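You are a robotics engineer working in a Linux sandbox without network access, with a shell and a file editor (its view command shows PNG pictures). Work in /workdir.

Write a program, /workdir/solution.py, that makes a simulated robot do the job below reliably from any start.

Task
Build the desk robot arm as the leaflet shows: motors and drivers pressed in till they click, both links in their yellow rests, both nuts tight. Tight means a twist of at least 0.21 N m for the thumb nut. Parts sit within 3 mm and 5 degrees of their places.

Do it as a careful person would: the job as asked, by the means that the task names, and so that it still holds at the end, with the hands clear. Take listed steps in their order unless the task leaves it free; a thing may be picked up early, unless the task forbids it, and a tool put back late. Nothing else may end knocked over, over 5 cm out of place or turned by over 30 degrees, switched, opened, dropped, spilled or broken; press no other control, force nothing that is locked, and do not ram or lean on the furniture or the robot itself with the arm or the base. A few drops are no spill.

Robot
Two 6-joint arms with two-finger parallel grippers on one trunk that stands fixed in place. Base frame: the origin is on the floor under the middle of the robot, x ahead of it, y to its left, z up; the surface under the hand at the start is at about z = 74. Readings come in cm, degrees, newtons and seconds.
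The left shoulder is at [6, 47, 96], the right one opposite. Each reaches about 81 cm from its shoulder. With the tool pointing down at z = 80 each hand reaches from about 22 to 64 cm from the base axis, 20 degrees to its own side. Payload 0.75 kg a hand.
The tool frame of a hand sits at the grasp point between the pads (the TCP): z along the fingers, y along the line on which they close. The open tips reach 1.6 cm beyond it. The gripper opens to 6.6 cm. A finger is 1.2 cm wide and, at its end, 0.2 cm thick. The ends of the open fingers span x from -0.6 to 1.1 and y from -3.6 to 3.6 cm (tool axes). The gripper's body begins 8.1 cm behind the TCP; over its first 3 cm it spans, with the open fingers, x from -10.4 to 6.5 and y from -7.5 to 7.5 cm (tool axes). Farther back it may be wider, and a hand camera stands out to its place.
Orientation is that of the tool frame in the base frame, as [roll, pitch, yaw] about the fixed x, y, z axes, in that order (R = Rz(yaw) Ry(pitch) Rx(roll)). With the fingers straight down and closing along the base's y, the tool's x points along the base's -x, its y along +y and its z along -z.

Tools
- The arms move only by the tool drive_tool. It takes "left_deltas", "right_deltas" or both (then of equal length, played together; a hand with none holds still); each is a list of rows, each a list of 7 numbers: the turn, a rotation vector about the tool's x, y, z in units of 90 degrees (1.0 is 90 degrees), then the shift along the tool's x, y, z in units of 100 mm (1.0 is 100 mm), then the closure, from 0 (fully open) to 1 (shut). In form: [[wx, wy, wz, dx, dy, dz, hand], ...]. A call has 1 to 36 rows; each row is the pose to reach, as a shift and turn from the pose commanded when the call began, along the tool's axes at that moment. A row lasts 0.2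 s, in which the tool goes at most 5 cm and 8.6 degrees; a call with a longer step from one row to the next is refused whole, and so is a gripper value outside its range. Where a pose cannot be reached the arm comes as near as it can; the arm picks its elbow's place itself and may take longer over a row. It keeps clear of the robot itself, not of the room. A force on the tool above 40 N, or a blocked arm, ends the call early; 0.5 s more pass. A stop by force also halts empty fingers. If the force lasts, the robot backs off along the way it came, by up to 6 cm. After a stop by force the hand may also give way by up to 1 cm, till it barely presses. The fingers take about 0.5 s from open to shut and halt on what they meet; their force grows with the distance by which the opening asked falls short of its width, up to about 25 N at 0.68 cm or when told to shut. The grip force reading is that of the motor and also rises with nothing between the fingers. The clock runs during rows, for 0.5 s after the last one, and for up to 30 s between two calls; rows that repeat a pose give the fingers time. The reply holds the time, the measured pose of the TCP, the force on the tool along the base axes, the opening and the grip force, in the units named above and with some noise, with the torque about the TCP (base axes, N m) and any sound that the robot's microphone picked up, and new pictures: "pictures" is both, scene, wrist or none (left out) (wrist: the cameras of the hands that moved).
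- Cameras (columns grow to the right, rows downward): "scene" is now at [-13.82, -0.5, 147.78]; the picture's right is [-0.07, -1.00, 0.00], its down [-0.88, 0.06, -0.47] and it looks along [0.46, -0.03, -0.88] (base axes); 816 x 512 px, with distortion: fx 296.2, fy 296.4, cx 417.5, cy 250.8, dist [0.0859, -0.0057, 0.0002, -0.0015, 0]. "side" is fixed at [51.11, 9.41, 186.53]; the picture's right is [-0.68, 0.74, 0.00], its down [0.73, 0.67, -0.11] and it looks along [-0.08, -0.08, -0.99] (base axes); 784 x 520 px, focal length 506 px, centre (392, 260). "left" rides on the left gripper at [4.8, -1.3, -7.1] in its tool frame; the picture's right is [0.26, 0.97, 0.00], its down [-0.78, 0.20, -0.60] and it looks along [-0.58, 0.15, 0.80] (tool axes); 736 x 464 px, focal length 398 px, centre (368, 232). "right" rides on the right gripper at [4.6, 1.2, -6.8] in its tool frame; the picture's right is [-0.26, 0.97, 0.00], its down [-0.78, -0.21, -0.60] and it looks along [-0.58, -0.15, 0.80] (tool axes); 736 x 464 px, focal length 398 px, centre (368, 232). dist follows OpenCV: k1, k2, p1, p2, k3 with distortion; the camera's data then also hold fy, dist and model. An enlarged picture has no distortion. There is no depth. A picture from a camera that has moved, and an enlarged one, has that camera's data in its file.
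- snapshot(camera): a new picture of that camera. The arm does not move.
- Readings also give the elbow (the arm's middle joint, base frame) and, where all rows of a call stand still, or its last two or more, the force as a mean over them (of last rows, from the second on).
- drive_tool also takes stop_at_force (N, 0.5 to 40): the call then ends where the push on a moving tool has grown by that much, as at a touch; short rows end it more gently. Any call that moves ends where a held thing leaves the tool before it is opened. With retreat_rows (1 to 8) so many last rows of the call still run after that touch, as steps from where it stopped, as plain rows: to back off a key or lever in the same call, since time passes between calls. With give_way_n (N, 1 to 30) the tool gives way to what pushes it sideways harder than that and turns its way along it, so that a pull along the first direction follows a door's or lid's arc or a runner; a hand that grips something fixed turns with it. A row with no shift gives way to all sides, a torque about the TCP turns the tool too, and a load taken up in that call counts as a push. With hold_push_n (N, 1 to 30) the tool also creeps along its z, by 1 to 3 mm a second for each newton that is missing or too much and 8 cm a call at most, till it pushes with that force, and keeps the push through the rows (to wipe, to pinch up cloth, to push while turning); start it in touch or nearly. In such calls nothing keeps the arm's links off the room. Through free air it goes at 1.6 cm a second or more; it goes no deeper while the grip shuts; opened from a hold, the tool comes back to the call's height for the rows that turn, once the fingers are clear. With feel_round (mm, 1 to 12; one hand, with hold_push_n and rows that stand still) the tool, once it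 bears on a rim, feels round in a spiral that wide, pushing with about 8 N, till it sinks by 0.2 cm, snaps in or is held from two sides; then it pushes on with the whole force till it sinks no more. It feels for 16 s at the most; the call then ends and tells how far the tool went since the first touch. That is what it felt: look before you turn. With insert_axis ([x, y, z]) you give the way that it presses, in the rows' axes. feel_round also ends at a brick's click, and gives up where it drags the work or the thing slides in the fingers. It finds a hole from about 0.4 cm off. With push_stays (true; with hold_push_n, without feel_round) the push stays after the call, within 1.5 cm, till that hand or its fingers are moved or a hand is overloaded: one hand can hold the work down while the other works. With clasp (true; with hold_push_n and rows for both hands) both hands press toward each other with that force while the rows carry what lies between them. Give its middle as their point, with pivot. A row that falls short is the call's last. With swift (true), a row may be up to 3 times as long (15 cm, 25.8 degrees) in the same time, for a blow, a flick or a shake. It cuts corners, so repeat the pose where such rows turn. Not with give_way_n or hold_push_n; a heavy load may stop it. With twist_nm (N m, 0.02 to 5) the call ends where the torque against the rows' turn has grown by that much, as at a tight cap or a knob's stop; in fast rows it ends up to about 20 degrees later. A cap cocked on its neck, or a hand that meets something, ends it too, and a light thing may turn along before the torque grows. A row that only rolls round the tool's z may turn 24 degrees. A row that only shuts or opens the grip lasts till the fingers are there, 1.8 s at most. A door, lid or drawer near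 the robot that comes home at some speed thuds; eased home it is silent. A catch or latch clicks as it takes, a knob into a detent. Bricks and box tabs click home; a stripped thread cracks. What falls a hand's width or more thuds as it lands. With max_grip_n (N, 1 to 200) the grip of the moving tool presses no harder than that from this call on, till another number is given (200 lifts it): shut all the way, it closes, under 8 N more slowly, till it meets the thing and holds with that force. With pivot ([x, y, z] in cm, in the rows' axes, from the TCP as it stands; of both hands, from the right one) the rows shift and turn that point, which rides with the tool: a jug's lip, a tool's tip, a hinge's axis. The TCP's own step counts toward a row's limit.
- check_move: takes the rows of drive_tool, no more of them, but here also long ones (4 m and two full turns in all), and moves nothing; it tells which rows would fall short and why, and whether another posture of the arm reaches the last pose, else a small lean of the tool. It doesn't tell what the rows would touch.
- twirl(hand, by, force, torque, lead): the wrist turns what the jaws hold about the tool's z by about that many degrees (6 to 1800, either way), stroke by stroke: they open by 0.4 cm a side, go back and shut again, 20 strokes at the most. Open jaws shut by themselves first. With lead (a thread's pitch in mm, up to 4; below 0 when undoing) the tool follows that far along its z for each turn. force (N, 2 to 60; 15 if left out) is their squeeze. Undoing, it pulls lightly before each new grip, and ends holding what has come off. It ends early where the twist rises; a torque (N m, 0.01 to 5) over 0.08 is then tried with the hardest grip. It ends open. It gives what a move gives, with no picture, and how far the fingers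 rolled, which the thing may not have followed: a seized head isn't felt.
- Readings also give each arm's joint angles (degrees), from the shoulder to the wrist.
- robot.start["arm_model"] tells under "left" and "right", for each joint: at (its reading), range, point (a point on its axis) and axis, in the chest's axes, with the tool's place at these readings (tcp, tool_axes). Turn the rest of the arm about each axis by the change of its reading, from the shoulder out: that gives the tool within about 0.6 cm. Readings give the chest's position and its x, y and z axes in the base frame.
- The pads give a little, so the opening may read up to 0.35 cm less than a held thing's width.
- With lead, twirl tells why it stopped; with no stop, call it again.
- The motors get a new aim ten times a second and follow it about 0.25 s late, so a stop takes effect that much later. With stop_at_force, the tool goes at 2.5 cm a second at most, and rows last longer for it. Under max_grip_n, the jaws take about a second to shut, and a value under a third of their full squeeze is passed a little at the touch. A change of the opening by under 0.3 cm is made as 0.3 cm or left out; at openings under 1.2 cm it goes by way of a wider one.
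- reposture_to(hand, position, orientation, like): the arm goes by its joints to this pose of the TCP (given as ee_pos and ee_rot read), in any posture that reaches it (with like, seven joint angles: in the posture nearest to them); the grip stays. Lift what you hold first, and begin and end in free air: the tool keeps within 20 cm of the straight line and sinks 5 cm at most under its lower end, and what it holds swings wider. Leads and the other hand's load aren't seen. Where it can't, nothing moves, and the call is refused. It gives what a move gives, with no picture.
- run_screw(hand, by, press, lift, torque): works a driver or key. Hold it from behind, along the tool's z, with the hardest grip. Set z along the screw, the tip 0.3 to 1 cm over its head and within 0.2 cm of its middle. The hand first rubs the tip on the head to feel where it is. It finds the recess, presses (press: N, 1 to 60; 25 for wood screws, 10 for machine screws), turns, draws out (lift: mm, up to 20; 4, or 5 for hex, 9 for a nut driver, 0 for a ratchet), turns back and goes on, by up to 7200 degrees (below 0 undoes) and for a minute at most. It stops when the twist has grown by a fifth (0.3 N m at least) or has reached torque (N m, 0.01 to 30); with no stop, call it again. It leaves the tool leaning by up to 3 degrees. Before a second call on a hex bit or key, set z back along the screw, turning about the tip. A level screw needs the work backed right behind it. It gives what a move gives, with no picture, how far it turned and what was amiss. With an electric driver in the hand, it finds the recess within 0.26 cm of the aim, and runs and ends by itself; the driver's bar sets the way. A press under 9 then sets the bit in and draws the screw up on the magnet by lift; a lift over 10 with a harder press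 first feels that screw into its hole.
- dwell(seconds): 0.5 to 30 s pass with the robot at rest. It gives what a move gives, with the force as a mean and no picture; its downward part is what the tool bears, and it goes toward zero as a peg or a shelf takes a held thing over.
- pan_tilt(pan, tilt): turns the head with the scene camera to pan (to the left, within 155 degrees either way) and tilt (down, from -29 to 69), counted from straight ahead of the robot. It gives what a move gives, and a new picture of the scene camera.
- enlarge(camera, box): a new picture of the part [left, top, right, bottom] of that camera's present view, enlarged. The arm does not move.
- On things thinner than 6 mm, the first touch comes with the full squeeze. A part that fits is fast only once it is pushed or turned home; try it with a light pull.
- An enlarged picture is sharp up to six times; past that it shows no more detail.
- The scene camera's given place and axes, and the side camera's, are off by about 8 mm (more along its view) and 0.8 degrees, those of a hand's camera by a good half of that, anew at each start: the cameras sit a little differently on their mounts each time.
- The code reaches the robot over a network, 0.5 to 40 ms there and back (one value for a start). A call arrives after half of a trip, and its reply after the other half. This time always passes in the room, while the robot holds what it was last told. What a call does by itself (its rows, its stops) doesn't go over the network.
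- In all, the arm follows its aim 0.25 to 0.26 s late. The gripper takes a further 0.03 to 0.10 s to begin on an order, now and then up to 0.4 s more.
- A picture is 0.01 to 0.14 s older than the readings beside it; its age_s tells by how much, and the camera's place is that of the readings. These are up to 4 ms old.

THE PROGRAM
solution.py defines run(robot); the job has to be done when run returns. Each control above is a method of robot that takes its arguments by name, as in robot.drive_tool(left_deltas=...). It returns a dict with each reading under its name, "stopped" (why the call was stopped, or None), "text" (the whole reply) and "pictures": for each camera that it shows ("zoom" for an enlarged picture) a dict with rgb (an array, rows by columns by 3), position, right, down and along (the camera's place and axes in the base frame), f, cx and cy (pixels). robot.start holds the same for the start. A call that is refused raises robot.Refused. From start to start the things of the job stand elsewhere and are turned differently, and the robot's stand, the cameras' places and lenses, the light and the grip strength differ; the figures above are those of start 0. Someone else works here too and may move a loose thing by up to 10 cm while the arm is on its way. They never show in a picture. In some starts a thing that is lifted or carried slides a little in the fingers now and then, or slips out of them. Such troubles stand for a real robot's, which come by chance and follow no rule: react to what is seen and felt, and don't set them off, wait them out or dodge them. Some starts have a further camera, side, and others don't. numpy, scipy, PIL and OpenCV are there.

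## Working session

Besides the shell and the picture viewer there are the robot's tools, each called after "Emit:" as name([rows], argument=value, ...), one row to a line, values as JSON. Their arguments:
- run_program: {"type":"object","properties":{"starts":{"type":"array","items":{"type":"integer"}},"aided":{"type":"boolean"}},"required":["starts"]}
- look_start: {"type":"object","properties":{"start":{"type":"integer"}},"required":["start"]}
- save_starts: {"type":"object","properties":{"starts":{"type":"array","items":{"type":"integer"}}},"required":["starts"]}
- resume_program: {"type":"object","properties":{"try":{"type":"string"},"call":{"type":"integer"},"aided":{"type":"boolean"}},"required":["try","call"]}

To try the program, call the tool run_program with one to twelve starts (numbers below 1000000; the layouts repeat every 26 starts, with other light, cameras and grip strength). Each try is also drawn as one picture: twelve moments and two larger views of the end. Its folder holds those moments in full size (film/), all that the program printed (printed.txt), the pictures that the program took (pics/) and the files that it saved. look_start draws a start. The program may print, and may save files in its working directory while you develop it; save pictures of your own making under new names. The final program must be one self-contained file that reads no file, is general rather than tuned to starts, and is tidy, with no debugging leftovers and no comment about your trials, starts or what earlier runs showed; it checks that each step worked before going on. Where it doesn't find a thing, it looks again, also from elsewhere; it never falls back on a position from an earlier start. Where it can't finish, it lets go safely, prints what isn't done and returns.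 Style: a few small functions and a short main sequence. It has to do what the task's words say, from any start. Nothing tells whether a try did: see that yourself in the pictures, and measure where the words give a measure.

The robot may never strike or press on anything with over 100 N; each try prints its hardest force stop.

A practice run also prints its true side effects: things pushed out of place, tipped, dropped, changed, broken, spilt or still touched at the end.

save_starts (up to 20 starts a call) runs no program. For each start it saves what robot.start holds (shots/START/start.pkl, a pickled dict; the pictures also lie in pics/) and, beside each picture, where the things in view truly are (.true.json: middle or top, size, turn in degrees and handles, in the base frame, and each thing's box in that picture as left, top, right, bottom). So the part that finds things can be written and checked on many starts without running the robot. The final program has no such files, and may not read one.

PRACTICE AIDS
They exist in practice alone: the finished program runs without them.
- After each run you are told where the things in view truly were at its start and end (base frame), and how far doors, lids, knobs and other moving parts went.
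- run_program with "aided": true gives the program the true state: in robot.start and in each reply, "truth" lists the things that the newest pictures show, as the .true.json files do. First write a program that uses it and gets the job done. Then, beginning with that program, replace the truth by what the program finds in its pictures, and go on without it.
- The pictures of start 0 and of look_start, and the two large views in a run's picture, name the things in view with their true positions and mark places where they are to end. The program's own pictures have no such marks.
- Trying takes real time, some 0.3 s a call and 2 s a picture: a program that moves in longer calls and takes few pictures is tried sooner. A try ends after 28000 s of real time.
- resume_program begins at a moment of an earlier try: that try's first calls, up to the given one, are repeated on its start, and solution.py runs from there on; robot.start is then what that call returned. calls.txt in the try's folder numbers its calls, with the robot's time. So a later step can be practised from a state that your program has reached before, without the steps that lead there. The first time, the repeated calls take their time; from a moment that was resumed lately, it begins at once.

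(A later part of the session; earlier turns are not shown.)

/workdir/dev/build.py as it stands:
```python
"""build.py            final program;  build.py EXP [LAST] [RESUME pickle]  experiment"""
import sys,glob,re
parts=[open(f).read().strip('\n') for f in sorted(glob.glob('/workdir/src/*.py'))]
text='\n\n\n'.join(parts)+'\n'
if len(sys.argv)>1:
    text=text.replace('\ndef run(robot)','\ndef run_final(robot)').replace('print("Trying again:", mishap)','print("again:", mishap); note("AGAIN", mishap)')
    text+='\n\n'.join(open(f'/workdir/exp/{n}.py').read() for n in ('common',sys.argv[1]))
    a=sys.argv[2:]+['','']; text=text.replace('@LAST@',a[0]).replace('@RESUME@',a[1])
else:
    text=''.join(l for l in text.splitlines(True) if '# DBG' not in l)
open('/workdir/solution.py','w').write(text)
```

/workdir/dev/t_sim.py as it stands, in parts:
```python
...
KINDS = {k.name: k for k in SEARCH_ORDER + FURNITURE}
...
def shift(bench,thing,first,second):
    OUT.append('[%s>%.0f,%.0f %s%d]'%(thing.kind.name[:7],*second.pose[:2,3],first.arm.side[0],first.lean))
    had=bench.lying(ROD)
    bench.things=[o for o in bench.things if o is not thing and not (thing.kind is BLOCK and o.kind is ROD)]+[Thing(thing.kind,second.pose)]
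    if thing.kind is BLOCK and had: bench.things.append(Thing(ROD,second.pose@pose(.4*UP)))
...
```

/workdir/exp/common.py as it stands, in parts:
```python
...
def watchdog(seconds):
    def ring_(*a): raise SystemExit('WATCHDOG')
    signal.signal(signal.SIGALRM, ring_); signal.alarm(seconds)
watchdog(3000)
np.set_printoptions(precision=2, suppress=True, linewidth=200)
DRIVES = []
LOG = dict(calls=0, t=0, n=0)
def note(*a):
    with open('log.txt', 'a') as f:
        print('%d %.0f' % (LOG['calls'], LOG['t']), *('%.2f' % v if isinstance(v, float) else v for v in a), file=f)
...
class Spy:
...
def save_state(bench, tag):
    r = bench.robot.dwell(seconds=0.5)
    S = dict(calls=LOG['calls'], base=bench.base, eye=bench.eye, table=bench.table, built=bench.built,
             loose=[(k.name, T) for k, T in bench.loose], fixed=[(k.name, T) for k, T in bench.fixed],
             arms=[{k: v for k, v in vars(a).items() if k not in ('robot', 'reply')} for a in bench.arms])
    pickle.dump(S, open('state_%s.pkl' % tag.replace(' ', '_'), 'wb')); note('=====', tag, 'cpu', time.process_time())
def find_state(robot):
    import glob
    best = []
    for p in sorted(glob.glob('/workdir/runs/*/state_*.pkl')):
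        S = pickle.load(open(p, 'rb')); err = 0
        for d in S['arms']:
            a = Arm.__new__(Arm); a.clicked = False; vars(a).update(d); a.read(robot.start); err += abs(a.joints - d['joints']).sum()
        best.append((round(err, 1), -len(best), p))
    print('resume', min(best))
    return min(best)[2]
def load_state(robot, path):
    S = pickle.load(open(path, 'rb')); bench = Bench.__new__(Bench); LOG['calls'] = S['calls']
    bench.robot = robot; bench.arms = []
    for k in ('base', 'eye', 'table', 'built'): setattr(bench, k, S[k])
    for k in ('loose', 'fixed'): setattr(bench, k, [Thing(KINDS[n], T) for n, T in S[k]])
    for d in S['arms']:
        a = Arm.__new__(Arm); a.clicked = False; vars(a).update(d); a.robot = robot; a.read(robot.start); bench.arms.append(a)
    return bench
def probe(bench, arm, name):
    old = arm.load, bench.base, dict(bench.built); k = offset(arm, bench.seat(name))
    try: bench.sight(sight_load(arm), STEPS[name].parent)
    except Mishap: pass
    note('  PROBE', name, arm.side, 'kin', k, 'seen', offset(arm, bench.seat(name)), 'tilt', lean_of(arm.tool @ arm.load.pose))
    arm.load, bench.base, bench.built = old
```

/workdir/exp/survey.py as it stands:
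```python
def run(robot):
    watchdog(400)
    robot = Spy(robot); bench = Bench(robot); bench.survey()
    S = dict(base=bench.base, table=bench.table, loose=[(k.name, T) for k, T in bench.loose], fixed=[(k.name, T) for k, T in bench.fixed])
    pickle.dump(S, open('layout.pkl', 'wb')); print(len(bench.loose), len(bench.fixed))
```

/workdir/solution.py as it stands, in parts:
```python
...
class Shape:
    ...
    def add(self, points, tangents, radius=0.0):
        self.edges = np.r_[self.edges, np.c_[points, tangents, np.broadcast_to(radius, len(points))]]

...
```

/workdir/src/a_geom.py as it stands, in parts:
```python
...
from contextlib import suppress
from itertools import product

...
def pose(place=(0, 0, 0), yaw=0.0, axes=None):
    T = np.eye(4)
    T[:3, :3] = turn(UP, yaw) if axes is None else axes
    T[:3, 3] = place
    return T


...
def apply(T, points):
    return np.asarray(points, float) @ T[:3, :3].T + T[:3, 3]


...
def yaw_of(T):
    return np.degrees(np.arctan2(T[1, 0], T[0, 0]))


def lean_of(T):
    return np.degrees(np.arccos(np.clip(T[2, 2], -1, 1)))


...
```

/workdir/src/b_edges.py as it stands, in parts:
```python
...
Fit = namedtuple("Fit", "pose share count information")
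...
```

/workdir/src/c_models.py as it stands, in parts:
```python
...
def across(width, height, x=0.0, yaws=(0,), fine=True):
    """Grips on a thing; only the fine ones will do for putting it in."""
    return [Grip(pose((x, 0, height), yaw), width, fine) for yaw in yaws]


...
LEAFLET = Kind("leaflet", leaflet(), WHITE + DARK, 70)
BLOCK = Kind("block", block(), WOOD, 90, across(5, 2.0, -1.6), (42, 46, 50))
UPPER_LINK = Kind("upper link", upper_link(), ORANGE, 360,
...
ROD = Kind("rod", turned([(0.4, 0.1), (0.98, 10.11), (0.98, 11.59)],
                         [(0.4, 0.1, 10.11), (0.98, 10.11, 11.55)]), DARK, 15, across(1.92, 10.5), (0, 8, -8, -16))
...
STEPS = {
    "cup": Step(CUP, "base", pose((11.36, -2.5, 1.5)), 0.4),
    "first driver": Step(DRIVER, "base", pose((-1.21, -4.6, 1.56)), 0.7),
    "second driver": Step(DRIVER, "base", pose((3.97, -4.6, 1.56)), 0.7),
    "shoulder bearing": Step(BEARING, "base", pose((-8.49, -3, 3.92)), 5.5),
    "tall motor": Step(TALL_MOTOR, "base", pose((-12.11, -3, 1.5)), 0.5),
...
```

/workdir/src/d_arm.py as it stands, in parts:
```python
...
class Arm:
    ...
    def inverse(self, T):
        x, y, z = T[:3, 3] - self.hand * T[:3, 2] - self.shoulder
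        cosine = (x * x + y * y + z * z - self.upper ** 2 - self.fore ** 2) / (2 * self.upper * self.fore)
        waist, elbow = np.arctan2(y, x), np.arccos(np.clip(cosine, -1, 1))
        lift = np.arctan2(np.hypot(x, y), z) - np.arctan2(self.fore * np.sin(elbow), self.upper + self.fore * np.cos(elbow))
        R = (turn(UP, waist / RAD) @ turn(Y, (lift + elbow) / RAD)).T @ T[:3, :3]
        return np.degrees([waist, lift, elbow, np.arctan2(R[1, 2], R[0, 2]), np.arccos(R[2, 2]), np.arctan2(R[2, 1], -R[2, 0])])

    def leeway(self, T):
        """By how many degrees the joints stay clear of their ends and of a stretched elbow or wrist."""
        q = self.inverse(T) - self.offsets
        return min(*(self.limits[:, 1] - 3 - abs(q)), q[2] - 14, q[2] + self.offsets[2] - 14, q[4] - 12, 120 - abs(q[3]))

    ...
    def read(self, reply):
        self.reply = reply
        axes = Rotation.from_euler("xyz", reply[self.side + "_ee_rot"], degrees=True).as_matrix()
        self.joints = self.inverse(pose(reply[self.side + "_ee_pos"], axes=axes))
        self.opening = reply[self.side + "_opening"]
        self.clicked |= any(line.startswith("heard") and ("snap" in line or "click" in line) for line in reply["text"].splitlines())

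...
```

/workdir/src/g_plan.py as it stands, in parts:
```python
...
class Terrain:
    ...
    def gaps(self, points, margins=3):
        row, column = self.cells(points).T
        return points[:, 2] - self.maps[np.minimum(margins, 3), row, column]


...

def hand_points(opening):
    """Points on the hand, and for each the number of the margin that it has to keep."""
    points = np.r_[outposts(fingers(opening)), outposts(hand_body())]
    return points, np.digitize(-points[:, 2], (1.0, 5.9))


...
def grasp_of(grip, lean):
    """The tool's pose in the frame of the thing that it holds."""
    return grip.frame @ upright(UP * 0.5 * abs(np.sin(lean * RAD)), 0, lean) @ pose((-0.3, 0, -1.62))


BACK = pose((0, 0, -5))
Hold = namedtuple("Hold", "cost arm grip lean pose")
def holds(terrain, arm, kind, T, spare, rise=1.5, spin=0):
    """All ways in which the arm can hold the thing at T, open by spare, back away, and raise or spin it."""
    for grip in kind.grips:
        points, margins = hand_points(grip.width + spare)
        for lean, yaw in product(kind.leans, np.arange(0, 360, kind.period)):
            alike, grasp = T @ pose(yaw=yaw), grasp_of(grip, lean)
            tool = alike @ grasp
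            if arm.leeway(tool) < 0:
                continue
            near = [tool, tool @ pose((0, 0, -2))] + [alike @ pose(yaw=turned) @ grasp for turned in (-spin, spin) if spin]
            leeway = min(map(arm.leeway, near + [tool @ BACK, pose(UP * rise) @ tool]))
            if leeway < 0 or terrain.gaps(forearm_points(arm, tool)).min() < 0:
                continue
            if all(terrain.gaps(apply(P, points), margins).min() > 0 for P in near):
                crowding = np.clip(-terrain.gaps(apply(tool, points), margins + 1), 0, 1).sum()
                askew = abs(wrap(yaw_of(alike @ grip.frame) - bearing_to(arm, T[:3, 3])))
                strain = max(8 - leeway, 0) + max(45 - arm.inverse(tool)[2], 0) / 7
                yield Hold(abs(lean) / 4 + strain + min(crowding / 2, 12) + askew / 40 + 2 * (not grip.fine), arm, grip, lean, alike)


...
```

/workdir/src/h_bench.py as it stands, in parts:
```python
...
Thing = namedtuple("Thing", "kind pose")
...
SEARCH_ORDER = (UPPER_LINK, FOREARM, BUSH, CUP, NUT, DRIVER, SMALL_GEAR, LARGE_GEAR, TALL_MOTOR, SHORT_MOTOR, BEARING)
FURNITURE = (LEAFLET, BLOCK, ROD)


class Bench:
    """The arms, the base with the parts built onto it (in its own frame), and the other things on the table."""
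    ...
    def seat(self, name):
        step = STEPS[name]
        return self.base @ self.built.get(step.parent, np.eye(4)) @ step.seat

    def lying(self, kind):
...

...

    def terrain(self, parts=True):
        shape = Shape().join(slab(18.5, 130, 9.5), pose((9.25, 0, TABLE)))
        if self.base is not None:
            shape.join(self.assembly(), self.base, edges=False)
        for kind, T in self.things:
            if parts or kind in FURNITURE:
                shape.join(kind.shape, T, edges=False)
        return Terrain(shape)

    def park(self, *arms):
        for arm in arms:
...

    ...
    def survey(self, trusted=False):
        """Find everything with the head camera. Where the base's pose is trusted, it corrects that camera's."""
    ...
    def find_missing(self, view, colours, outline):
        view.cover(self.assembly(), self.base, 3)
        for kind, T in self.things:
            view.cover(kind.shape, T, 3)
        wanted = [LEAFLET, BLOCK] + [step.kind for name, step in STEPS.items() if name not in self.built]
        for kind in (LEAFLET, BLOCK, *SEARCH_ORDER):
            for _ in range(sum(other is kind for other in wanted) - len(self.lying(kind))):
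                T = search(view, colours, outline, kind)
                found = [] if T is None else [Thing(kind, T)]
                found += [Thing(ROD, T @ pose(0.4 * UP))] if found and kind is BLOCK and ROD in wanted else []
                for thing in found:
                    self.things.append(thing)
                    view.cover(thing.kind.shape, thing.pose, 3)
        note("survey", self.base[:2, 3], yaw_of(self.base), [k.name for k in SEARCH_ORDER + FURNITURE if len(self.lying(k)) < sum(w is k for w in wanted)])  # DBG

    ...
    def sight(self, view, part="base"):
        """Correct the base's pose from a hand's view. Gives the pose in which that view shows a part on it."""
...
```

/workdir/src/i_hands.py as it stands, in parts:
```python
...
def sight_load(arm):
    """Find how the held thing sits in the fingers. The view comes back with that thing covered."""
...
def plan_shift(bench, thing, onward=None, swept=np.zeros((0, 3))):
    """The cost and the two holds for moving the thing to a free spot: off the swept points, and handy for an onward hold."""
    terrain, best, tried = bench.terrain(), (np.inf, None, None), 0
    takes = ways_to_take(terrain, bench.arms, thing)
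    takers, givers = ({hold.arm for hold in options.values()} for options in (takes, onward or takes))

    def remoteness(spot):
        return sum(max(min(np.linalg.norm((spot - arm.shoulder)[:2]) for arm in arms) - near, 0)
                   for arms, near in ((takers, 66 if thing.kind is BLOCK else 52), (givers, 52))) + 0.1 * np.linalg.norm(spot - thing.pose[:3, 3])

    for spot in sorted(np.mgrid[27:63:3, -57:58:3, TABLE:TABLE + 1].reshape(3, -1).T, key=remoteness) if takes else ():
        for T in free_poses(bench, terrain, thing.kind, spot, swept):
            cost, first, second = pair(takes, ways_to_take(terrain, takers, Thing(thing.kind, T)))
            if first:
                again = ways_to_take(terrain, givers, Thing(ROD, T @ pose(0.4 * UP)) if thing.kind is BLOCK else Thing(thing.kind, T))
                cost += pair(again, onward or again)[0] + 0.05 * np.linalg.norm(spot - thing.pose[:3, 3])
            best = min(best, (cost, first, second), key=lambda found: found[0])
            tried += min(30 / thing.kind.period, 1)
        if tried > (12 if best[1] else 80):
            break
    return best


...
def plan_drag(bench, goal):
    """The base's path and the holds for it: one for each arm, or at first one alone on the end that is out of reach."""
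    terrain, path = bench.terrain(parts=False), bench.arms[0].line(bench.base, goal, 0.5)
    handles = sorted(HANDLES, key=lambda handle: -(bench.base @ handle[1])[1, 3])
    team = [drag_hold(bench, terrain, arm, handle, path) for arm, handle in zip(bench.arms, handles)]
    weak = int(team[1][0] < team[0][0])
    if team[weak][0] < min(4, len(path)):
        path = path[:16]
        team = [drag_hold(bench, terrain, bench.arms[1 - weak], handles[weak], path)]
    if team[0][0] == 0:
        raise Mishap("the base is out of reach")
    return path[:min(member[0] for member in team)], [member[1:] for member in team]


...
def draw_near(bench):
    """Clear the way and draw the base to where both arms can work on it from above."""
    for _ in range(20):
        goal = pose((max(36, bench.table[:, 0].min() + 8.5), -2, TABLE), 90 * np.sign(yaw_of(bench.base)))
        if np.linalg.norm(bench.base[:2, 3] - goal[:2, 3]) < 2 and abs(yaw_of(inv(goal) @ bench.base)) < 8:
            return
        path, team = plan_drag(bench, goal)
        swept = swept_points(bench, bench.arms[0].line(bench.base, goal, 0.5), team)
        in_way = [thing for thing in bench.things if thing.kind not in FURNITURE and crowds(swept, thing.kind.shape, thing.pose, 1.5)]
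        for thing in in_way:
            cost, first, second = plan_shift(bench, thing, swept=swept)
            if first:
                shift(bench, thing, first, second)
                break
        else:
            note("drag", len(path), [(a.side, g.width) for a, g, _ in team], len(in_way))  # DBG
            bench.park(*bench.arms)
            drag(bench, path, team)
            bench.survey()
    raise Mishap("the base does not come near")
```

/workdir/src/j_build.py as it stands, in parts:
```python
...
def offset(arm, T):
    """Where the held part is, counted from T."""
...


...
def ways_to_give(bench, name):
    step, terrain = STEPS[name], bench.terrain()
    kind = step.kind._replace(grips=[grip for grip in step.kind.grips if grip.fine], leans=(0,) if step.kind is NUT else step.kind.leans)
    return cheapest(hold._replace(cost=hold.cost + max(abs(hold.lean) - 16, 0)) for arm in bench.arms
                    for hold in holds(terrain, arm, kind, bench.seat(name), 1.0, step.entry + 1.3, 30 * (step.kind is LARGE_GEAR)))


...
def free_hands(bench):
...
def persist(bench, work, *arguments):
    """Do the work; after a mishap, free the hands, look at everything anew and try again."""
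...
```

```bash
cd /workdir; cat /tmp/a.txt | tail -3; sed -i 's/hold.cost + max(abs(hold.lean) - 16, 0))/hold.cost + 2 * max(abs(hold.lean) - 16, 0))/' src/j_build.py
cat > /tmp/t.py <<'E'
import sys; sys.argv=['x','11']
exec(open('/workdir/dev/t_sim.py').read())
print([(k.name,T[:2,3].round(0),round(yaw_of(T))) for k,T in B.things])
blk=B.lying(BLOCK)[0]; ter=B.terrain(); arm=B.arms[1]
for grip in BLOCK.grips:
    points, margins = hand_points(grip.width + 2.2)
    for lean,yaw in product((38,42,46,50),(0,90,180,270)):
        tool=blk.pose@pose(yaw=yaw)@grasp_of(grip,lean); g=ter.gaps(apply(tool,points),margins)
        if arm.leeway(tool)>-30: print(lean,yaw,arm.inverse(tool).round(0),'lee %.0f'%arm.leeway(tool),'%.0f'%arm.leeway(tool@BACK),'gap %.1f'%g.min(),points[g.argmin()],apply(tool,points[g.argmin()]))
E
python3 /tmp/t.py | cut -c1-250
```

```text
0 [bush>42,-36 r0] [cup>30,24 l0] [driver>39,-45 r0] [driver>45,24 l0] [small g>39,27 l0] [small g>36,21 l0] drag2 [cup>48,0 l16] r16 l0 r0 l0 l0 [upper l>54,21 l8] l0 l0 l0 [nut>57,45 l8] l0 r0 r0 r0 l0 r0 r0 r0 r0 80s
1 [cup>39,-27 r0] [nut>45,24 l0] [nut>33,-30 r0] [driver>33,30 l0] [small g>42,30 l0] [bearing>36,39 l0] drag2 [cup>48,0 r16] l16 l-8 l0 l22 l34 [upper l>60,45 l-8] l22 l34 r0 r0 [bearing>57,-51 r34] r0 r0 r0 l8 l0 l0 r22 [block>51,3 r42] l-16 [block>55,-38 r42] 96s
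11 [bush>30,-24 r0] [driver>39,27 l0] [driver>33,27 l0] drag2 r8 l0 l8 r8 l0 l0 l0 l0 l0 l16 FAIL there is no way to move the block 19s
[('rod', array([ 63., -39.]), 5), ('forearm link', array([ 43., -35.]), -28), ('nut', array([ 63., -49.]), -7), ('small gear', array([ 47., -28.]), -18), ('large gear', array([ 33., -43.]), 5), ('leaflet', array([68., -7.]), -16), ('block', array([ 6
38 0 [  9.  50.  89. -33.   5.  36.] lee -7 -6 gap 1.9 [0.8  3.77 1.62] [ 61.16 -35.81  76.01]
38 90 [  -7.   80.   26.   37.   85. -108.] lee -1 -1 gap -0.5 [-0.04 -3.76  1.31] [ 67.3  -40.63  76.79]
38 180 [   7.   92.    0.    2.  126. -177.] lee -14 -14 gap -16.4 [  3.45  -8.   -11.91] [ 75.17 -30.45  85.04]
38 270 [ 22.  90.   4. -36.  97. 106.] lee -12 -14 gap -12.0 [ 3.5  8.  -7.7] [ 70.63 -28.94  81.69]
42 0 [   9.   49.   92. -136.    4.  139.] lee -16 -8 gap 1.5 [ 7.2  3.2 -6. ] [ 51.39 -37.15  77.38]
42 90 [  -8.   82.   23.   41.   87. -109.] lee -3 -4 gap -0.5 [-0.04 -3.76  1.31] [ 67.31 -40.66  76.82]
42 180 [   7.   93.    0.    2.  129. -177.] lee -14 -14 gap -17.2 [  3.45  -8.   -11.91] [ 75.75 -30.4   84.3 ]
42 270 [ 23.  93.   0. -40. 100. 106.] lee -15 -14 gap -12.5 [ 3.5  8.  -7.7] [ 70.6  -28.59  81.13]
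46 90 [  -9.   84.   20.   44.   89. -110.] lee -6 -8 gap -0.4 [-0.04 -3.76  1.31] [ 67.31 -40.69  76.84]
46 180 [   7.   93.    0.    2.  133. -177.] lee -15 -14 gap -17.9 [  3.45  -8.   -11.91] [ 76.27 -30.36  83.51]
46 270 [ 24.  94.   0. -44. 101. 106.] lee -16 -14 gap -13.1 [ 3.5  8.  -7.7] [ 70.58 -28.28  80.54]
50 90 [ -10.   87.   16.   48.   92. -110.] lee -9 -14 gap -0.2 [ 0.8  -4.44 -0.02] [ 68.11 -42.23  77.08]
50 180 [   7.   94.    0.    2.  136. -177.] lee -16 -15 gap -18.9 [ 3.5 -8.  -7.7] [ 73.57 -30.58  79.94]
50 270 [ 24.  95.   0. -47. 102. 107.] lee -17 -14 gap -11.2 [ 3.5  8.  -7.7] [ 70.56 -28.01  79.93]
```

```bash
cd /workdir; pkill -f t_sim; python3 - <<'E'
def sub(f,a,b):
    s=open(f).read(); assert s.count(a)==1,(f,a,s.count(a)); open(f,'w').write(s.replace(a,b))
sub('src/c_models.py','across(5, 2.0, -1.6), (42, 46, 50))','across(5, 2.3, -1.7), (24, 30, 36, 42, 48))')
sub('src/h_bench.py','def terrain(self, parts=True):','def terrain(self, without=()):')
sub('src/h_bench.py','if parts or kind in FURNITURE:','if kind not in without:')
sub('src/h_bench.py','FURNITURE = (LEAFLET, BLOCK, ROD)\n','')
sub('src/h_bench.py','SEARCH_ORDER + FURNITURE','SEARCH_ORDER + (LEAFLET, BLOCK)')
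sub('src/i_hands.py','bench.terrain(parts=False)','bench.terrain(without=SEARCH_ORDER)')
sub('src/i_hands.py','if thing.kind not in FURNITURE and','if thing.kind in SEARCH_ORDER and')
sub('src/i_hands.py','terrain, best, tried = bench.terrain(), (np.inf, None, None), 0','terrain, best, tried = bench.terrain(without=[ROD] * (thing.kind is BLOCK)), (np.inf, None, None), 0')
sub('src/i_hands.py','66 if thing.kind is BLOCK else 52','62 if thing.kind is BLOCK else 52')
sub('dev/t_sim.py','SEARCH_ORDER + FURNITURE','SEARCH_ORDER + (LEAFLET,BLOCK,ROD)')
sub('exp/common.py',"""loose=[(k.name, T) for k, T in bench.loose], fixed=[(k.name, T) for k, T in bench.fixed],""","""loose=[(k.name, T) for k, T in bench.things], bases=bench.bases,
             sightings=[(s.arm.side, s.joints, s.round, tuple(s.fit)) for s in bench.sightings],
             block_back=bench.block_back and (bench.block_back.arm.side, bench.block_back.lean, bench.block_back.pose),""")
sub('exp/common.py',"""    for k in ('base', 'eye', 'table', 'built'): setattr(bench, k, S[k])
    for k in ('loose', 'fixed'): setattr(bench, k, [Thing(KINDS[n], T) for n, T in S[k]])
""","""    for k in ('base', 'eye', 'table', 'built', 'bases'): setattr(bench, k, S[k])
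    bench.things = [Thing(KINDS[n], T) for n, T in S['loose']]
""")
sub('exp/common.py',"""bench.arms.append(a)
    return bench""","""bench.arms.append(a)
    A = {a.side: a for a in bench.arms}; b = S['block_back']
    bench.sightings = [Sighting(A[s], j, r, Fit(*f)) for s, j, r, f in S['sightings']]
    bench.block_back = b and Hold(0, A[b[0]], BLOCK.grips[0], b[1], b[2])
    return bench""")
sub('exp/common.py',"""    old = arm.load, bench.base, dict(bench.built); k = offset(arm, bench.seat(name))
    try: bench.sight(sight_load(arm), STEPS[name].parent)
    except Mishap: pass
    note('  PROBE', name, arm.side, 'kin', k, 'seen', offset(arm, bench.seat(name)), 'tilt', lean_of(arm.tool @ arm.load.pose))
    arm.load, bench.base, bench.built = old""","""    old = arm.load, bench.base; k = offset(arm, bench.seat(name)); seat = bench.seat(name)
    try: seat = bench.sight(sight_load(arm), STEPS[name].parent) @ STEPS[name].seat
    except Mishap: pass
    note('  PROBE', name, arm.side, 'kin', k, 'seen', offset(arm, seat), 'tilt', lean_of(arm.tool @ arm.load.pose), 'ahead', (arm.tool @ arm.mount)[:2, 2])
    arm.load, bench.base = old""")
sub('exp/common.py',"for p in sorted(glob.glob('/workdir/runs/*/state_*.pkl')):","for p in sorted(p for p in glob.glob('/workdir/runs/*/state_*.pkl') if p.split('/')[3] > '026'):")
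sub('exp/common.py',"watchdog(3000)\n","watchdog(5400)\n")
sub('exp/common.py',"DRIVES = []\n","")
sub('exp/survey.py',"loose=[(k.name, T) for k, T in bench.loose], fixed=[(k.name, T) for k, T in bench.fixed])","loose=[(k.name, T) for k, T in bench.things])")
sub('exp/survey.py',"print(len(bench.loose), len(bench.fixed))","print(len(bench.things))")
E
cat > exp/main.py <<'E'
LAST = '@LAST@'
def run(robot):
    robot = Spy(robot)
    try:
        if robot.start['t'] > 1:
            bench = load_state(robot, find_state(robot))
        else:
            bench = Bench(robot); persist(bench, get_ready); save_state(bench, 'ready')
            pickle.dump(dict(base=bench.base, table=bench.table, loose=[(k.name, T) for k, T in bench.things]), open('layout.pkl', 'wb'))
        if len(bench.bases) < 2:
            persist(bench, draw_near); save_state(bench, 'near'); persist(bench, calibrate, NEAR_VIEWS)
        for name in STEPS:
            if name in bench.built: continue
            save_state(bench, name)
            persist(bench, build_on, name)
            if name == LAST: break
        else:
            save_state(bench, 'end')
            if bench.block_back: persist(bench, put_block_back)
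    except Mishap as trouble:
        print("Stopped:", trouble); note('Stopped', trouble)
    with suppress(Mishap, robot.Refused):
        free_hands(bench)
        bench.park(*bench.arms)
    print('built', len(bench.built), 'cpu %.0f' % time.process_time())
E
(timeout 280 python3 dev/t_sim.py 11 1 3 > /tmp/a.txt 2>&1 &) ; timeout 280 python3 -m cProfile -s cumtime dev/t_sim.py 2 | head -32 | cut -c1-400; cat /tmp/a.txt
```

```text
2 [nut>39,27 l0] [small g>36,-27 r0] drag2 [cup>48,0 l16] r16 l0 l16 l0 [tall mo>54,-30 r40] r16 [upper l>62,42 l0] l0 l16 l0 l0 r0 r0 r16 r0 r0 [nut>51,-21 r16] r0 l22 r-16 84s
         42417654 function calls (41929760 primitive calls) in 84.242 seconds

   Ordered by: cumulative time

   ncalls  tottime  percall  cumtime  percall filename:lineno(function)
    529/1    0.005    0.000   84.288   84.288 {built-in method builtins.exec}
        1    0.009    0.009   84.288   84.288 t_sim.py:1(<module>)
    77483    2.272    0.000   80.042    0.001 g_plan.py:49(holds)
127253/1253    0.127    0.000   79.863    0.064 {built-in method builtins.sorted}
      560    0.027    0.000   79.807    0.143 g_plan.py:69(cheapest)
      539    0.010    0.000   77.669    0.144 i_hands.py:85(ways_to_take)
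    74581    0.036    0.000   77.562    0.001 i_hands.py:86(<genexpr>)
        7    0.033    0.005   76.356   10.908 i_hands.py:89(plan_shift)
       17    0.002    0.000   73.192    4.305 j_build.py:192(build_on)
   683182   12.781    0.000   26.199    0.000 d_arm.py:34(inverse)
     7896    0.118    0.000   23.165    0.003 g_plan.py:28(hand_points)
   522752    2.542    0.000   23.082    0.000 d_arm.py:42(leeway)
  2376843    4.784    0.000   16.908    0.000 a_geom.py:17(turn)
704302/359042    0.373    0.000   15.573    0.000 {built-in method builtins.min}
     7896    0.142    0.000   12.665    0.002 c_models.py:56(fingers)
    63299    6.262    0.000   12.373    0.000 b_edges.py:31(lump)
  2376843   11.699    0.000   11.699    0.000 {Rodrigues}
        1    0.002    0.002   10.428   10.428 i_hands.py:190(draw_near)
   323554    3.993    0.000   10.210    0.000 g_plan.py:18(gaps)
   147408    0.104    0.000    8.110    0.000 {built-in method builtins.all}
   245700    0.236    0.000    8.006    0.000 g_plan.py:62(<genexpr>)
   328111    3.210    0.000    6.267    0.000 g_plan.py:15(cells)
  1087903    0.924    0.000    5.903    0.000 fromnumeric.py:2241(clip)
   166740    0.973    0.000    5.708    0.000 g_plan.py:40(grasp_of)
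   684317    1.090    0.000    5.536    0.000 a_geom.py:21(pose)
    83818    0.885    0.000    5.378    0.000 g_plan.py:34(forearm_points)
11 [bush>30,-24 r0] [driver>39,27 l0] [driver>33,27 l0] drag2 r8 l0 l8 r8 l0 l0 l0 l0 l0 l16 [block>48,-51 r24] r16 r0 r0 r0 r0 r0 r0 [block>63,-39 r24] 23s
```

```bash
cd /workdir; pkill -f t_sim; cat /tmp/a.txt | tail -2; python3 - <<'E'
def sub(f,a,b):
    s=open(f).read(); assert s.count(a)==1,(f,a,s.count(a)); open(f,'w').write(s.replace(a,b))
sub('src/g_plan.py','def hand_points(opening):','@cache\ndef hand_points(opening):')
sub('src/g_plan.py','hand_points(grip.width + spare)','hand_points(min(grip.width + spare, 6.6))')
sub('src/a_geom.py','from itertools','from functools import cache\nfrom itertools')
E
python3 dev/build.py main x; python3 -m pyflakes solution.py 2>&1 | head; python3 - <<'E'
import ast,builtins
src=open('/workdir/solution.py').read(); t=ast.parse(src)
defined=set(dir(builtins))
for n in ast.walk(t):
    if isinstance(n,(ast.FunctionDef,ast.ClassDef)): defined.add(n.name)
    elif isinstance(n,ast.Name) and isinstance(n.ctx,ast.Store): defined.add(n.id)
    elif isinstance(n,ast.arg): defined.add(n.arg)
    elif isinstance(n,ast.alias): defined.add((n.asname or n.name).split('.')[0])
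    elif isinstance(n,ast.ExceptHandler): defined.add(n.name)
print({n.id for n in ast.walk(t) if isinstance(n,ast.Name)}-defined)
E
grep -n "while " solution.py; grep -n "\.loose\|\.fixed" solution.py
```

```text
11 [bush>30,-24 r0] [driver>39,27 l0] [driver>33,27 l0] drag2 r8 l0 l8 r8 l0 l0 l0 l0 l0 l16 [block>48,-51 r24] r16 r0 r0 r0 r0 r0 r0 [block>63,-39 r24] 23s
python3.13: No module named pyflakes
set()
```

Emit:
run_program(starts=[10,11,12,8,18,24,20,14])

```text
start 10: the program ran to its end; ended at 1090 s after 931 calls; force stops 0; side effects: none; picture: runs/027_start10/film.png
truly, at the start (base frame, cm): arm base middle [43.5, -2.0, 78.7], turned -90.0 degrees; upper arm link middle [44.5, 27.5, 78.0], turned 7.0 degrees; forearm link middle [43.6, -25.1, 75.0], turned -149.0 degrees; ball bearing middle [55.3, -5.2, 74.4], turned -37.0 degrees; large gear middle [29.3, 38.3, 74.9], turned -104.0 degrees; small gear middle [23.3, -8.3, 74.8], turned -94.0 degrees; ball bearing middle [56.7, -12.3, 74.4], turned 104.0 degrees; large gear middle [30.6, -37.3, 74.9], turned 116.0 degrees; small gear middle [59.7, -39.3, 74.8], turned 130.0 degrees; suction cup middle [30.7, 29.1, 75.2], turned -78.0 degrees; guide bush middle [30.8, -5.4, 75.2], turned 51.0 degrees; lift rod middle [41.1, -40.6, 80.2], turned -124.0 degrees; tall motor middle [57.6, 22.0, 77.1], turned -104.0 degrees; short motor middle [41.2, -52.0, 76.4], turned -131.0 degrees; thumb nut middle [46.1, 37.0, 74.8], turned -13.0 degrees; motor driver middle [27.8, 2.8, 75.2], turned -120.0 degrees
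truly, at the end (base frame, cm): arm base middle [36.5, -2.0, 78.7], turned -90.0 degrees; upper arm link middle [36.5, 1.3, 82.9], turned -60.0 degrees; forearm link middle [43.6, -25.1, 75.0], turned -149.0 degrees; ball bearing middle [55.3, -5.2, 74.4], turned -37.0 degrees; large gear middle [33.5, 6.5, 81.2], turned -120.0 degrees; small gear middle [23.3, -8.3, 74.8], turned -94.0 degrees; ball bearing middle [33.5, 6.5, 78.4], turned 131.0 degrees; large gear middle [30.6, -37.3, 74.9], turned 116.0 degrees; small gear middle [33.6, 10.2, 81.2], turned -167.0 degrees; suction cup middle [33.9, -13.4, 76.6], turned -6.0 degrees; guide bush middle [29.5, -24.1, 75.2], turned 44.0 degrees; lift rod middle [56.7, -36.0, 80.2], turned -90.0 degrees; tall motor middle [33.6, 10.1, 78.6], turned -90.0 degrees; short motor middle [41.2, -52.0, 76.4], turned -131.0 degrees; thumb nut middle [33.5, 6.5, 82.9], turned -68.0 degrees; motor driver middle [31.9, -0.8, 76.8], turned -90.0 degrees
again: the driver is not where it was
again: the nut slipped out of the fingers
again: there is no way to fetch the shoulder nut
again: there is no way to fetch the shoulder nut
again: there is no way to fetch the shoulder nut
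again: there is no way to fetch the shoulder nut
Stopped: too many tries
built 8 cpu 116

start 11: the program ran to its end; ended at 2043 s after 1908 calls; force stops 0; side effects: none; picture: runs/027_start11/film.png
truly, at the start (base frame, cm): arm base middle [48.5, -7.0, 78.7], turned -90.0 degrees; upper arm link middle [60.5, 25.9, 78.0], turned 3.0 degrees; forearm link middle [47.9, -36.7, 75.0], turned -28.0 degrees; ball bearing middle [56.7, 11.7, 74.4], turned 163.0 degrees; large gear middle [43.6, 22.5, 74.9], turned 113.0 degrees; small gear middle [33.8, 36.5, 74.8], turned -52.0 degrees; ball bearing middle [36.2, -48.9, 74.4], turned 88.0 degrees; large gear middle [32.3, -41.2, 74.9], turned -85.0 degrees; small gear middle [47.2, -26.5, 74.8], turned -138.0 degrees; suction cup middle [36.7, -28.4, 75.2], turned -116.0 degrees; guide bush middle [27.7, -14.1, 75.2], turned -82.0 degrees; lift rod middle [62.9, -38.0, 80.2], turned -86.0 degrees; tall motor middle [34.9, 18.6, 77.1], turned 161.0 degrees; short motor middle [69.1, -40.7, 76.4], turned -69.0 degrees; thumb nut middle [52.0, 18.9, 74.8], turned -3.0 degrees; motor driver middle [26.6, 13.3, 75.2], turned 76.0 degrees
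truly, at the end (base frame, cm): arm base middle [37.1, -2.4, 78.7], turned -90.0 degrees; upper arm link middle [37.1, 0.9, 82.9], turned -60.0 degrees; forearm link middle [37.3, -9.0, 83.5], turned -120.0 degrees; ball bearing middle [40.1, -4.3, 82.0], turned 121.0 degrees; large gear middle [34.2, 6.1, 81.2], turned 113.0 degrees; small gear middle [34.2, 9.8, 81.2], turned -64.0 degrees; ball bearing middle [34.1, 6.1, 78.4], turned 97.0 degrees; large gear middle [40.1, -4.3, 84.7], turned -61.0 degrees; small gear middle [38.3, -1.1, 84.7], turned -136.0 degrees; suction cup middle [34.5, -13.8, 76.6], turned -91.0 degrees; guide bush middle [34.6, -13.7, 83.6], turned -92.0 degrees; lift rod middle [45.5, -51.0, 80.2], turned -60.0 degrees; tall motor middle [34.2, 9.8, 78.6], turned 90.0 degrees; short motor middle [38.3, -1.1, 82.8], turned 29.0 degrees; thumb nut middle [34.2, 6.1, 82.9], turned -147.0 degrees; motor driver middle [32.4, -6.4, 76.8], turned 89.0 degrees
again: the cup is not where it was
again: the cup does not go in
again: the elbow small gear has swung round in the fingers
again: the rod is not where it was
again: the rod is not where it was
again: the rod is not where it was
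again: the rod is not where it was
again: the rod is not where it was
Stopped: too many tries
built 16 cpu 138

start 12: the program ran to its end; ended at 1825 s after 1234 calls; force stops 0; side effects: none; picture: runs/027_start12/film.png
truly, at the start (base frame, cm): arm base middle [54.9, -3.8, 78.7], turned 96.0 degrees; upper arm link middle [51.5, 42.0, 78.0], turned 116.0 degrees; forearm link middle [65.0, -32.4, 75.0], turned 157.0 degrees; ball bearing middle [41.6, 13.0, 74.4], turned -140.0 degrees; large gear middle [57.9, 29.8, 74.9], turned 95.0 degrees; small gear middle [33.1, 6.7, 74.8], turned 105.0 degrees; ball bearing middle [39.5, -8.0, 74.4], turned 81.0 degrees; large gear middle [46.0, -30.7, 74.9], turned -2.0 degrees; small gear middle [43.0, -1.1, 74.8], turned -68.0 degrees; suction cup middle [34.1, -0.5, 75.2], turned 13.0 degrees; guide bush middle [46.7, 17.0, 75.2], turned -68.0 degrees; lift rod middle [52.3, -50.1, 80.2], turned -92.0 degrees; tall motor middle [53.2, 19.8, 77.1], turned 48.0 degrees; short motor middle [73.2, -43.0, 76.4], turned -110.0 degrees; thumb nut middle [70.6, 37.3, 74.8], turned 55.0 degrees; motor driver middle [34.3, -13.5, 75.2], turned 175.0 degrees
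truly, at the end (base frame, cm): arm base middle [37.4, -2.1, 78.7], turned 89.0 degrees; upper arm link middle [57.2, 50.7, 78.0], turned 180.0 degrees; forearm link middle [65.0, -32.4, 75.0], turned 157.0 degrees; ball bearing middle [38.9, 27.1, 74.4], turned -138.0 degrees; large gear middle [57.9, 29.8, 74.9], turned 95.0 degrees; small gear middle [44.8, 23.4, 74.8], turned 121.0 degrees; ball bearing middle [40.3, -10.7, 78.4], turned 81.0 degrees; large gear middle [46.0, -30.7, 74.9], turned -2.0 degrees; small gear middle [53.7, -27.2, 74.8], turned -89.0 degrees; suction cup middle [40.0, 9.2, 76.6], turned -51.0 degrees; guide bush middle [46.7, 17.0, 75.2], turned -68.0 degrees; lift rod middle [52.3, -50.1, 80.2], turned -92.0 degrees; tall motor middle [40.3, -14.3, 78.6], turned -90.0 degrees; short motor middle [73.2, -43.0, 76.4], turned -110.0 degrees; thumb nut middle [70.6, 37.3, 74.8], turned 55.0 degrees; motor driver middle [42.0, -3.4, 76.8], turned 89.0 degrees
again: the base is not where it was
again: the upper link slipped out of the fingers
again: there is no way to fetch the upper link
again: the upper link slipped out of the fingers
again: there is no way to fetch the upper link
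again: there is no way to fetch the upper link
Stopped: too many tries
built 5 cpu 637

start 8: the program ran to its end; ended at 1703 s after 1410 calls; force stops 5, the hardest at 44 N; side effects: none; picture: runs/027_start8/film.png
truly, at the start (base frame, cm): arm base middle [49.6, 14.9, 78.7], turned -87.0 degrees; upper arm link middle [52.4, 53.8, 78.0], turned -59.0 degrees; forearm link middle [51.1, -19.1, 75.0], turned -164.0 degrees; ball bearing middle [61.6, 51.6, 74.4], turned 67.0 degrees; large gear middle [34.7, 25.9, 74.9], turned 114.0 degrees; small gear middle [68.6, 43.9, 74.8], turned -50.0 degrees; ball bearing middle [47.0, -39.1, 74.4], turned -19.0 degrees; large gear middle [36.0, -16.0, 74.9], turned -179.0 degrees; small gear middle [52.9, -9.3, 74.8], turned 74.0 degrees; suction cup middle [38.5, 5.0, 75.2], turned -31.0 degrees; guide bush middle [34.7, -22.8, 75.2], turned -129.0 degrees; lift rod middle [56.2, -29.1, 80.2], turned -128.0 degrees; tall motor middle [58.6, 37.9, 77.1], turned -123.0 degrees; short motor middle [64.3, -25.3, 76.4], turned -174.0 degrees; thumb nut middle [42.3, 46.5, 74.8], turned -97.0 degrees; motor driver middle [43.2, 34.8, 75.2], turned 124.0 degrees
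truly, at the end (base frame, cm): arm base middle [36.1, -1.4, 78.7], turned -92.0 degrees; upper arm link middle [36.2, 1.9, 82.9], turned -62.0 degrees; forearm link middle [51.1, -19.1, 75.0], turned -164.0 degrees; ball bearing middle [33.4, 7.2, 78.4], turned 53.0 degrees; large gear middle [33.4, 7.2, 81.2], turned 112.0 degrees; small gear middle [73.3, 51.8, 74.8], turned -49.0 degrees; ball bearing middle [39.1, -3.4, 82.0], turned 23.0 degrees; large gear middle [29.9, -33.1, 74.9], turned 166.0 degrees; small gear middle [33.5, 10.9, 81.2], turned 85.0 degrees; suction cup middle [33.3, -12.7, 76.6], turned 26.0 degrees; guide bush middle [34.7, -22.8, 75.2], turned -129.0 degrees; lift rod middle [57.4, -29.7, 80.2], turned -123.0 degrees; tall motor middle [33.5, 10.9, 78.6], turned 178.0 degrees; short motor middle [64.3, -25.3, 76.4], turned -174.0 degrees; thumb nut middle [33.4, 7.2, 82.9], turned 134.0 degrees; motor driver middle [31.4, -5.2, 76.8], turned 88.0 degrees
again: the second driver has swung round in the fingers
again: the bearing slipped out of the fingers
again: the bearing slipped out of the fingers
again: the upper link has swung round in the fingers
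again: the small gear is not where it was
again: the large gear slipped out of the fingers
again: stopped in row 4 (right hand): the force on the tool passed its limit at 40 N (the readings are from after the stop); the commanded pose is now the measured one
again: stopped in row 3 (right hand): the force on the tool passed its limit at 44 N (the readings are from after the stop); the commanded pose is now the measured one
again: stopped in row 2 (right hand): the force on the tool passed its limit at 40 N (the readings are from after the stop); the commanded pose is now the measured one
again: stopped in row 3 (right hand): the force on the tool passed its limit at 41 N (the readings are from after the stop); the commanded pose is now the measured one
again: stopped in row 3 (right hand): the force on the tool passed its limit at 41 N (the readings are from after the stop); the commanded pose is now the measured one
Stopped: too many tries
built 10 cpu 153

start 18: the program ran to its end; ended at 706 s after 562 calls; force stops 0; side effects: none; picture: runs/027_start18/film.png
truly, at the start (base frame, cm): arm base middle [49.4, 4.8, 78.7], turned -94.0 degrees; upper arm link middle [47.7, 50.9, 78.0], turned -26.0 degrees; forearm link middle [35.3, -6.1, 75.0], turned -108.0 degrees; ball bearing middle [40.6, 41.7, 74.4], turned -28.0 degrees; large gear middle [49.8, 37.8, 74.9], turned 157.0 degrees; small gear middle [32.0, 26.2, 74.8], turned -17.0 degrees; ball bearing middle [28.0, -18.6, 74.4], turned -62.0 degrees; large gear middle [45.6, -24.7, 74.9], turned -104.0 degrees; small gear middle [38.0, 7.6, 74.8], turned -2.0 degrees; suction cup middle [36.7, 19.5, 75.2], turned 133.0 degrees; guide bush middle [54.3, 25.5, 75.2], turned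 111.0 degrees; lift rod middle [48.6, -38.0, 80.2], turned -128.0 degrees; tall motor middle [45.5, 31.1, 77.1], turned 87.0 degrees; short motor middle [72.2, -20.3, 76.4], turned 53.0 degrees; thumb nut middle [34.3, 37.5, 74.8], turned -42.0 degrees; motor driver middle [60.5, 29.0, 75.2], turned -152.0 degrees
truly, at the end (base frame, cm): arm base middle [37.4, -0.4, 78.7], turned -89.0 degrees; upper arm link middle [47.7, 50.9, 78.0], turned -26.0 degrees; forearm link middle [33.4, -32.4, 75.0], turned -149.0 degrees; ball bearing middle [40.6, 41.7, 74.4], turned -28.0 degrees; large gear middle [49.8, 37.8, 74.9], turned 157.0 degrees; small gear middle [32.0, 26.2, 74.8], turned -17.0 degrees; ball bearing middle [33.4, -23.7, 74.4], turned -9.0 degrees; large gear middle [45.6, -24.7, 74.9], turned -104.0 degrees; small gear middle [29.4, 33.6, 74.8], turned 31.0 degrees; suction cup middle [35.1, -11.9, 76.6], turned 140.0 degrees; guide bush middle [54.3, 25.5, 75.2], turned 111.0 degrees; lift rod middle [48.6, -38.0, 80.2], turned -128.0 degrees; tall motor middle [45.5, 31.1, 77.1], turned 87.0 degrees; short motor middle [72.2, -20.3, 76.4], turned 53.0 degrees; thumb nut middle [34.3, 37.5, 74.8], turned -42.0 degrees; motor driver middle [60.5, 29.0, 75.2], turned -152.0 degrees
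again: the first driver has swung round in the fingers
again: the first driver has swung round in the fingers
again: the first driver has swung round in the fingers
again: the first driver has swung round in the fingers
again: the first driver has swung round in the fingers
Stopped: too many tries
built 1 cpu 84

start 24: the program ran to its end; ended at 981 s after 798 calls; force stops 0; side effects: none; picture: runs/027_start24/film.png
truly, at the start (base frame, cm): arm base middle [54.7, 2.9, 78.7], turned -79.0 degrees; upper arm link middle [64.1, 41.8, 78.0], turned -123.0 degrees; forearm link middle [76.0, -26.3, 75.0], turned 67.0 degrees; ball bearing middle [51.3, 40.6, 74.4], turned 104.0 degrees; large gear middle [33.7, 34.0, 74.9], turned -91.0 degrees; small gear middle [47.1, 35.0, 74.8], turned -117.0 degrees; ball bearing middle [40.8, -3.8, 74.4], turned 6.0 degrees; large gear middle [38.6, -32.0, 74.9], turned -118.0 degrees; small gear middle [48.6, -22.9, 74.8], turned -106.0 degrees; suction cup middle [38.4, 7.2, 75.2], turned 135.0 degrees; guide bush middle [50.4, 25.4, 75.2], turned -95.0 degrees; lift rod middle [60.1, -32.2, 80.2], turned -71.0 degrees; tall motor middle [60.5, 26.2, 77.1], turned 36.0 degrees; short motor middle [66.2, -40.0, 76.4], turned -87.0 degrees; thumb nut middle [35.4, 22.1, 74.8], turned 97.0 degrees; motor driver middle [33.5, -12.2, 75.2], turned -96.0 degrees
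truly, at the end (base frame, cm): arm base middle [37.2, -1.7, 78.7], turned -93.0 degrees; upper arm link middle [37.4, 1.6, 82.9], turned -62.0 degrees; forearm link middle [76.0, -26.3, 75.0], turned 67.0 degrees; ball bearing middle [34.6, 6.9, 78.4], turned 60.0 degrees; large gear middle [34.6, 6.9, 81.2], turned -125.0 degrees; small gear middle [34.8, 10.6, 81.2], turned -133.0 degrees; ball bearing middle [32.7, -24.2, 74.4], turned 5.0 degrees; large gear middle [38.6, -32.0, 74.9], turned -118.0 degrees; small gear middle [48.6, -22.9, 74.8], turned -106.0 degrees; suction cup middle [34.2, -13.0, 76.6], turned 109.0 degrees; guide bush middle [50.4, 25.4, 75.2], turned -95.0 degrees; lift rod middle [54.3, -9.2, 80.2], turned -29.0 degrees; tall motor middle [34.8, 10.6, 78.6], turned -2.0 degrees; short motor middle [66.2, -40.0, 76.4], turned -87.0 degrees; thumb nut middle [34.6, 6.9, 82.9], turned 15.0 degrees; motor driver middle [32.7, -0.3, 76.8], turned -93.0 degrees
again: the cup is not where it was
again: the nut slipped out of the fingers
again: there is no way to fetch the shoulder nut
again: there is no way to fetch the shoulder nut
again: there is no way to fetch the shoulder nut
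again: there is no way to fetch the shoulder nut
Stopped: too many tries
built 8 cpu 119

start 20: the program ran to its end; ended at 2022 s after 1287 calls; force stops 0; side effects: none; picture: runs/027_start20/film.png
truly, at the start (base frame, cm): arm base middle [54.6, 2.9, 78.7], turned 89.0 degrees; upper arm link middle [56.0, 33.5, 78.0], turned 61.0 degrees; forearm link middle [49.4, -26.1, 75.0], turned 69.0 degrees; ball bearing middle [46.2, 50.4, 74.4], turned 163.0 degrees; large gear middle [36.9, 34.1, 74.9], turned -80.0 degrees; small gear middle [51.0, 45.7, 74.8], turned 88.0 degrees; ball bearing middle [32.2, -32.9, 74.4], turned 106.0 degrees; large gear middle [74.1, -36.0, 74.9], turned 118.0 degrees; small gear middle [31.0, -12.9, 74.8], turned -48.0 degrees; suction cup middle [47.2, 25.4, 75.2], turned -140.0 degrees; guide bush middle [27.7, -28.0, 75.2], turned -166.0 degrees; lift rod middle [48.6, -39.6, 80.2], turned -58.0 degrees; tall motor middle [39.0, 12.2, 77.1], turned 82.0 degrees; short motor middle [43.2, 2.3, 76.4], turned 176.0 degrees; thumb nut middle [43.8, 40.9, 74.8], turned 33.0 degrees; motor driver middle [28.8, 14.8, 75.2], turned 52.0 degrees
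truly, at the end (base frame, cm): arm base middle [37.5, -1.3, 78.7], turned 89.0 degrees; upper arm link middle [47.4, 21.6, 78.0], turned 151.0 degrees; forearm link middle [49.4, -26.1, 75.0], turned 69.0 degrees; ball bearing middle [46.2, 50.4, 74.4], turned 163.0 degrees; large gear middle [36.9, 34.1, 74.9], turned -80.0 degrees; small gear middle [51.0, 45.7, 74.8], turned 88.0 degrees; ball bearing middle [40.4, -9.9, 78.4], turned 117.0 degrees; large gear middle [74.1, -36.0, 74.9], turned 118.0 degrees; small gear middle [33.7, -41.7, 74.8], turned -90.0 degrees; suction cup middle [40.2, 10.0, 76.6], turned 132.0 degrees; guide bush middle [27.7, -28.0, 75.2], turned -166.0 degrees; lift rod middle [48.6, -39.6, 80.2], turned -58.0 degrees; tall motor middle [40.3, -13.5, 78.6], turned 0.0 degrees; short motor middle [32.2, 21.4, 76.4], turned -119.0 degrees; thumb nut middle [43.8, 40.9, 74.8], turned 33.0 degrees; motor driver middle [42.1, 2.6, 76.8], turned -92.0 degrees
again: there is no way to fetch the upper link
again: there is no way to fetch the upper link
again: there is no way to fetch the upper link
again: there is no way to fetch the upper link
again: there is no way to fetch the upper link
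Stopped: too many tries
built 5 cpu 773

start 14: the program ran to its end; ended at 2183 s after 1876 calls; force stops 0; side effects: none; picture: runs/027_start14/film.png
truly, at the start (base frame, cm): arm base middle [48.5, 3.0, 78.7], turned -90.0 degrees; upper arm link middle [43.8, 42.4, 78.0], turned -102.0 degrees; forearm link middle [49.1, -28.8, 75.0], turned -127.0 degrees; ball bearing middle [33.2, 4.5, 74.4], turned -163.0 degrees; large gear middle [61.1, 11.0, 74.9], turned 89.0 degrees; small gear middle [63.8, 34.3, 74.8], turned -61.0 degrees; ball bearing middle [61.2, 0.6, 74.4], turned -108.0 degrees; large gear middle [37.9, -19.6, 74.9], turned 122.0 degrees; small gear middle [30.4, -2.4, 74.8], turned 134.0 degrees; suction cup middle [36.5, 13.4, 75.2], turned 163.0 degrees; guide bush middle [53.0, -16.7, 75.2], turned 105.0 degrees; lift rod middle [60.2, -29.8, 80.2], turned -87.0 degrees; tall motor middle [28.4, 36.0, 77.1], turned 28.0 degrees; short motor middle [41.8, -42.7, 76.4], turned -12.0 degrees; thumb nut middle [55.7, 25.3, 74.8], turned 86.0 degrees; motor driver middle [36.0, 28.6, 75.2], turned -32.0 degrees
truly, at the end (base frame, cm): arm base middle [37.1, -1.2, 78.7], turned -90.0 degrees; upper arm link middle [37.0, 2.1, 82.9], turned -60.0 degrees; forearm link middle [37.3, -7.8, 83.5], turned -120.0 degrees; ball bearing middle [34.0, 7.3, 78.4], turned -161.0 degrees; large gear middle [40.1, -3.0, 84.7], turned 60.0 degrees; small gear middle [38.2, 0.1, 84.7], turned -106.0 degrees; ball bearing middle [40.1, -3.0, 82.0], turned -169.0 degrees; large gear middle [34.0, 7.3, 81.2], turned 118.0 degrees; small gear middle [34.0, 10.9, 81.2], turned 168.0 degrees; suction cup middle [34.7,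 -12.6, 76.6], turned 179.0 degrees; guide bush middle [53.0, -16.7, 75.2], turned 105.0 degrees; lift rod middle [55.2, -44.3, 80.2], turned -60.0 degrees; tall motor middle [34.0, 10.9, 78.6], turned 1.0 degrees; short motor middle [38.2, 0.1, 82.8], turned 121.0 degrees; thumb nut middle [34.0, 7.3, 82.9], turned 12.0 degrees; motor driver middle [32.5, 0.0, 76.8], turned -89.0 degrees
again: the small gear is not where it was
again: the forearm link has swung round in the fingers
again: the nut slipped out of the fingers
again: the elbow nut is not to be seen
again: the elbow nut is not to be seen
again: the elbow nut is not to be seen
again: the elbow nut is not to be seen
Stopped: too many tries
built 14 cpu 143
```

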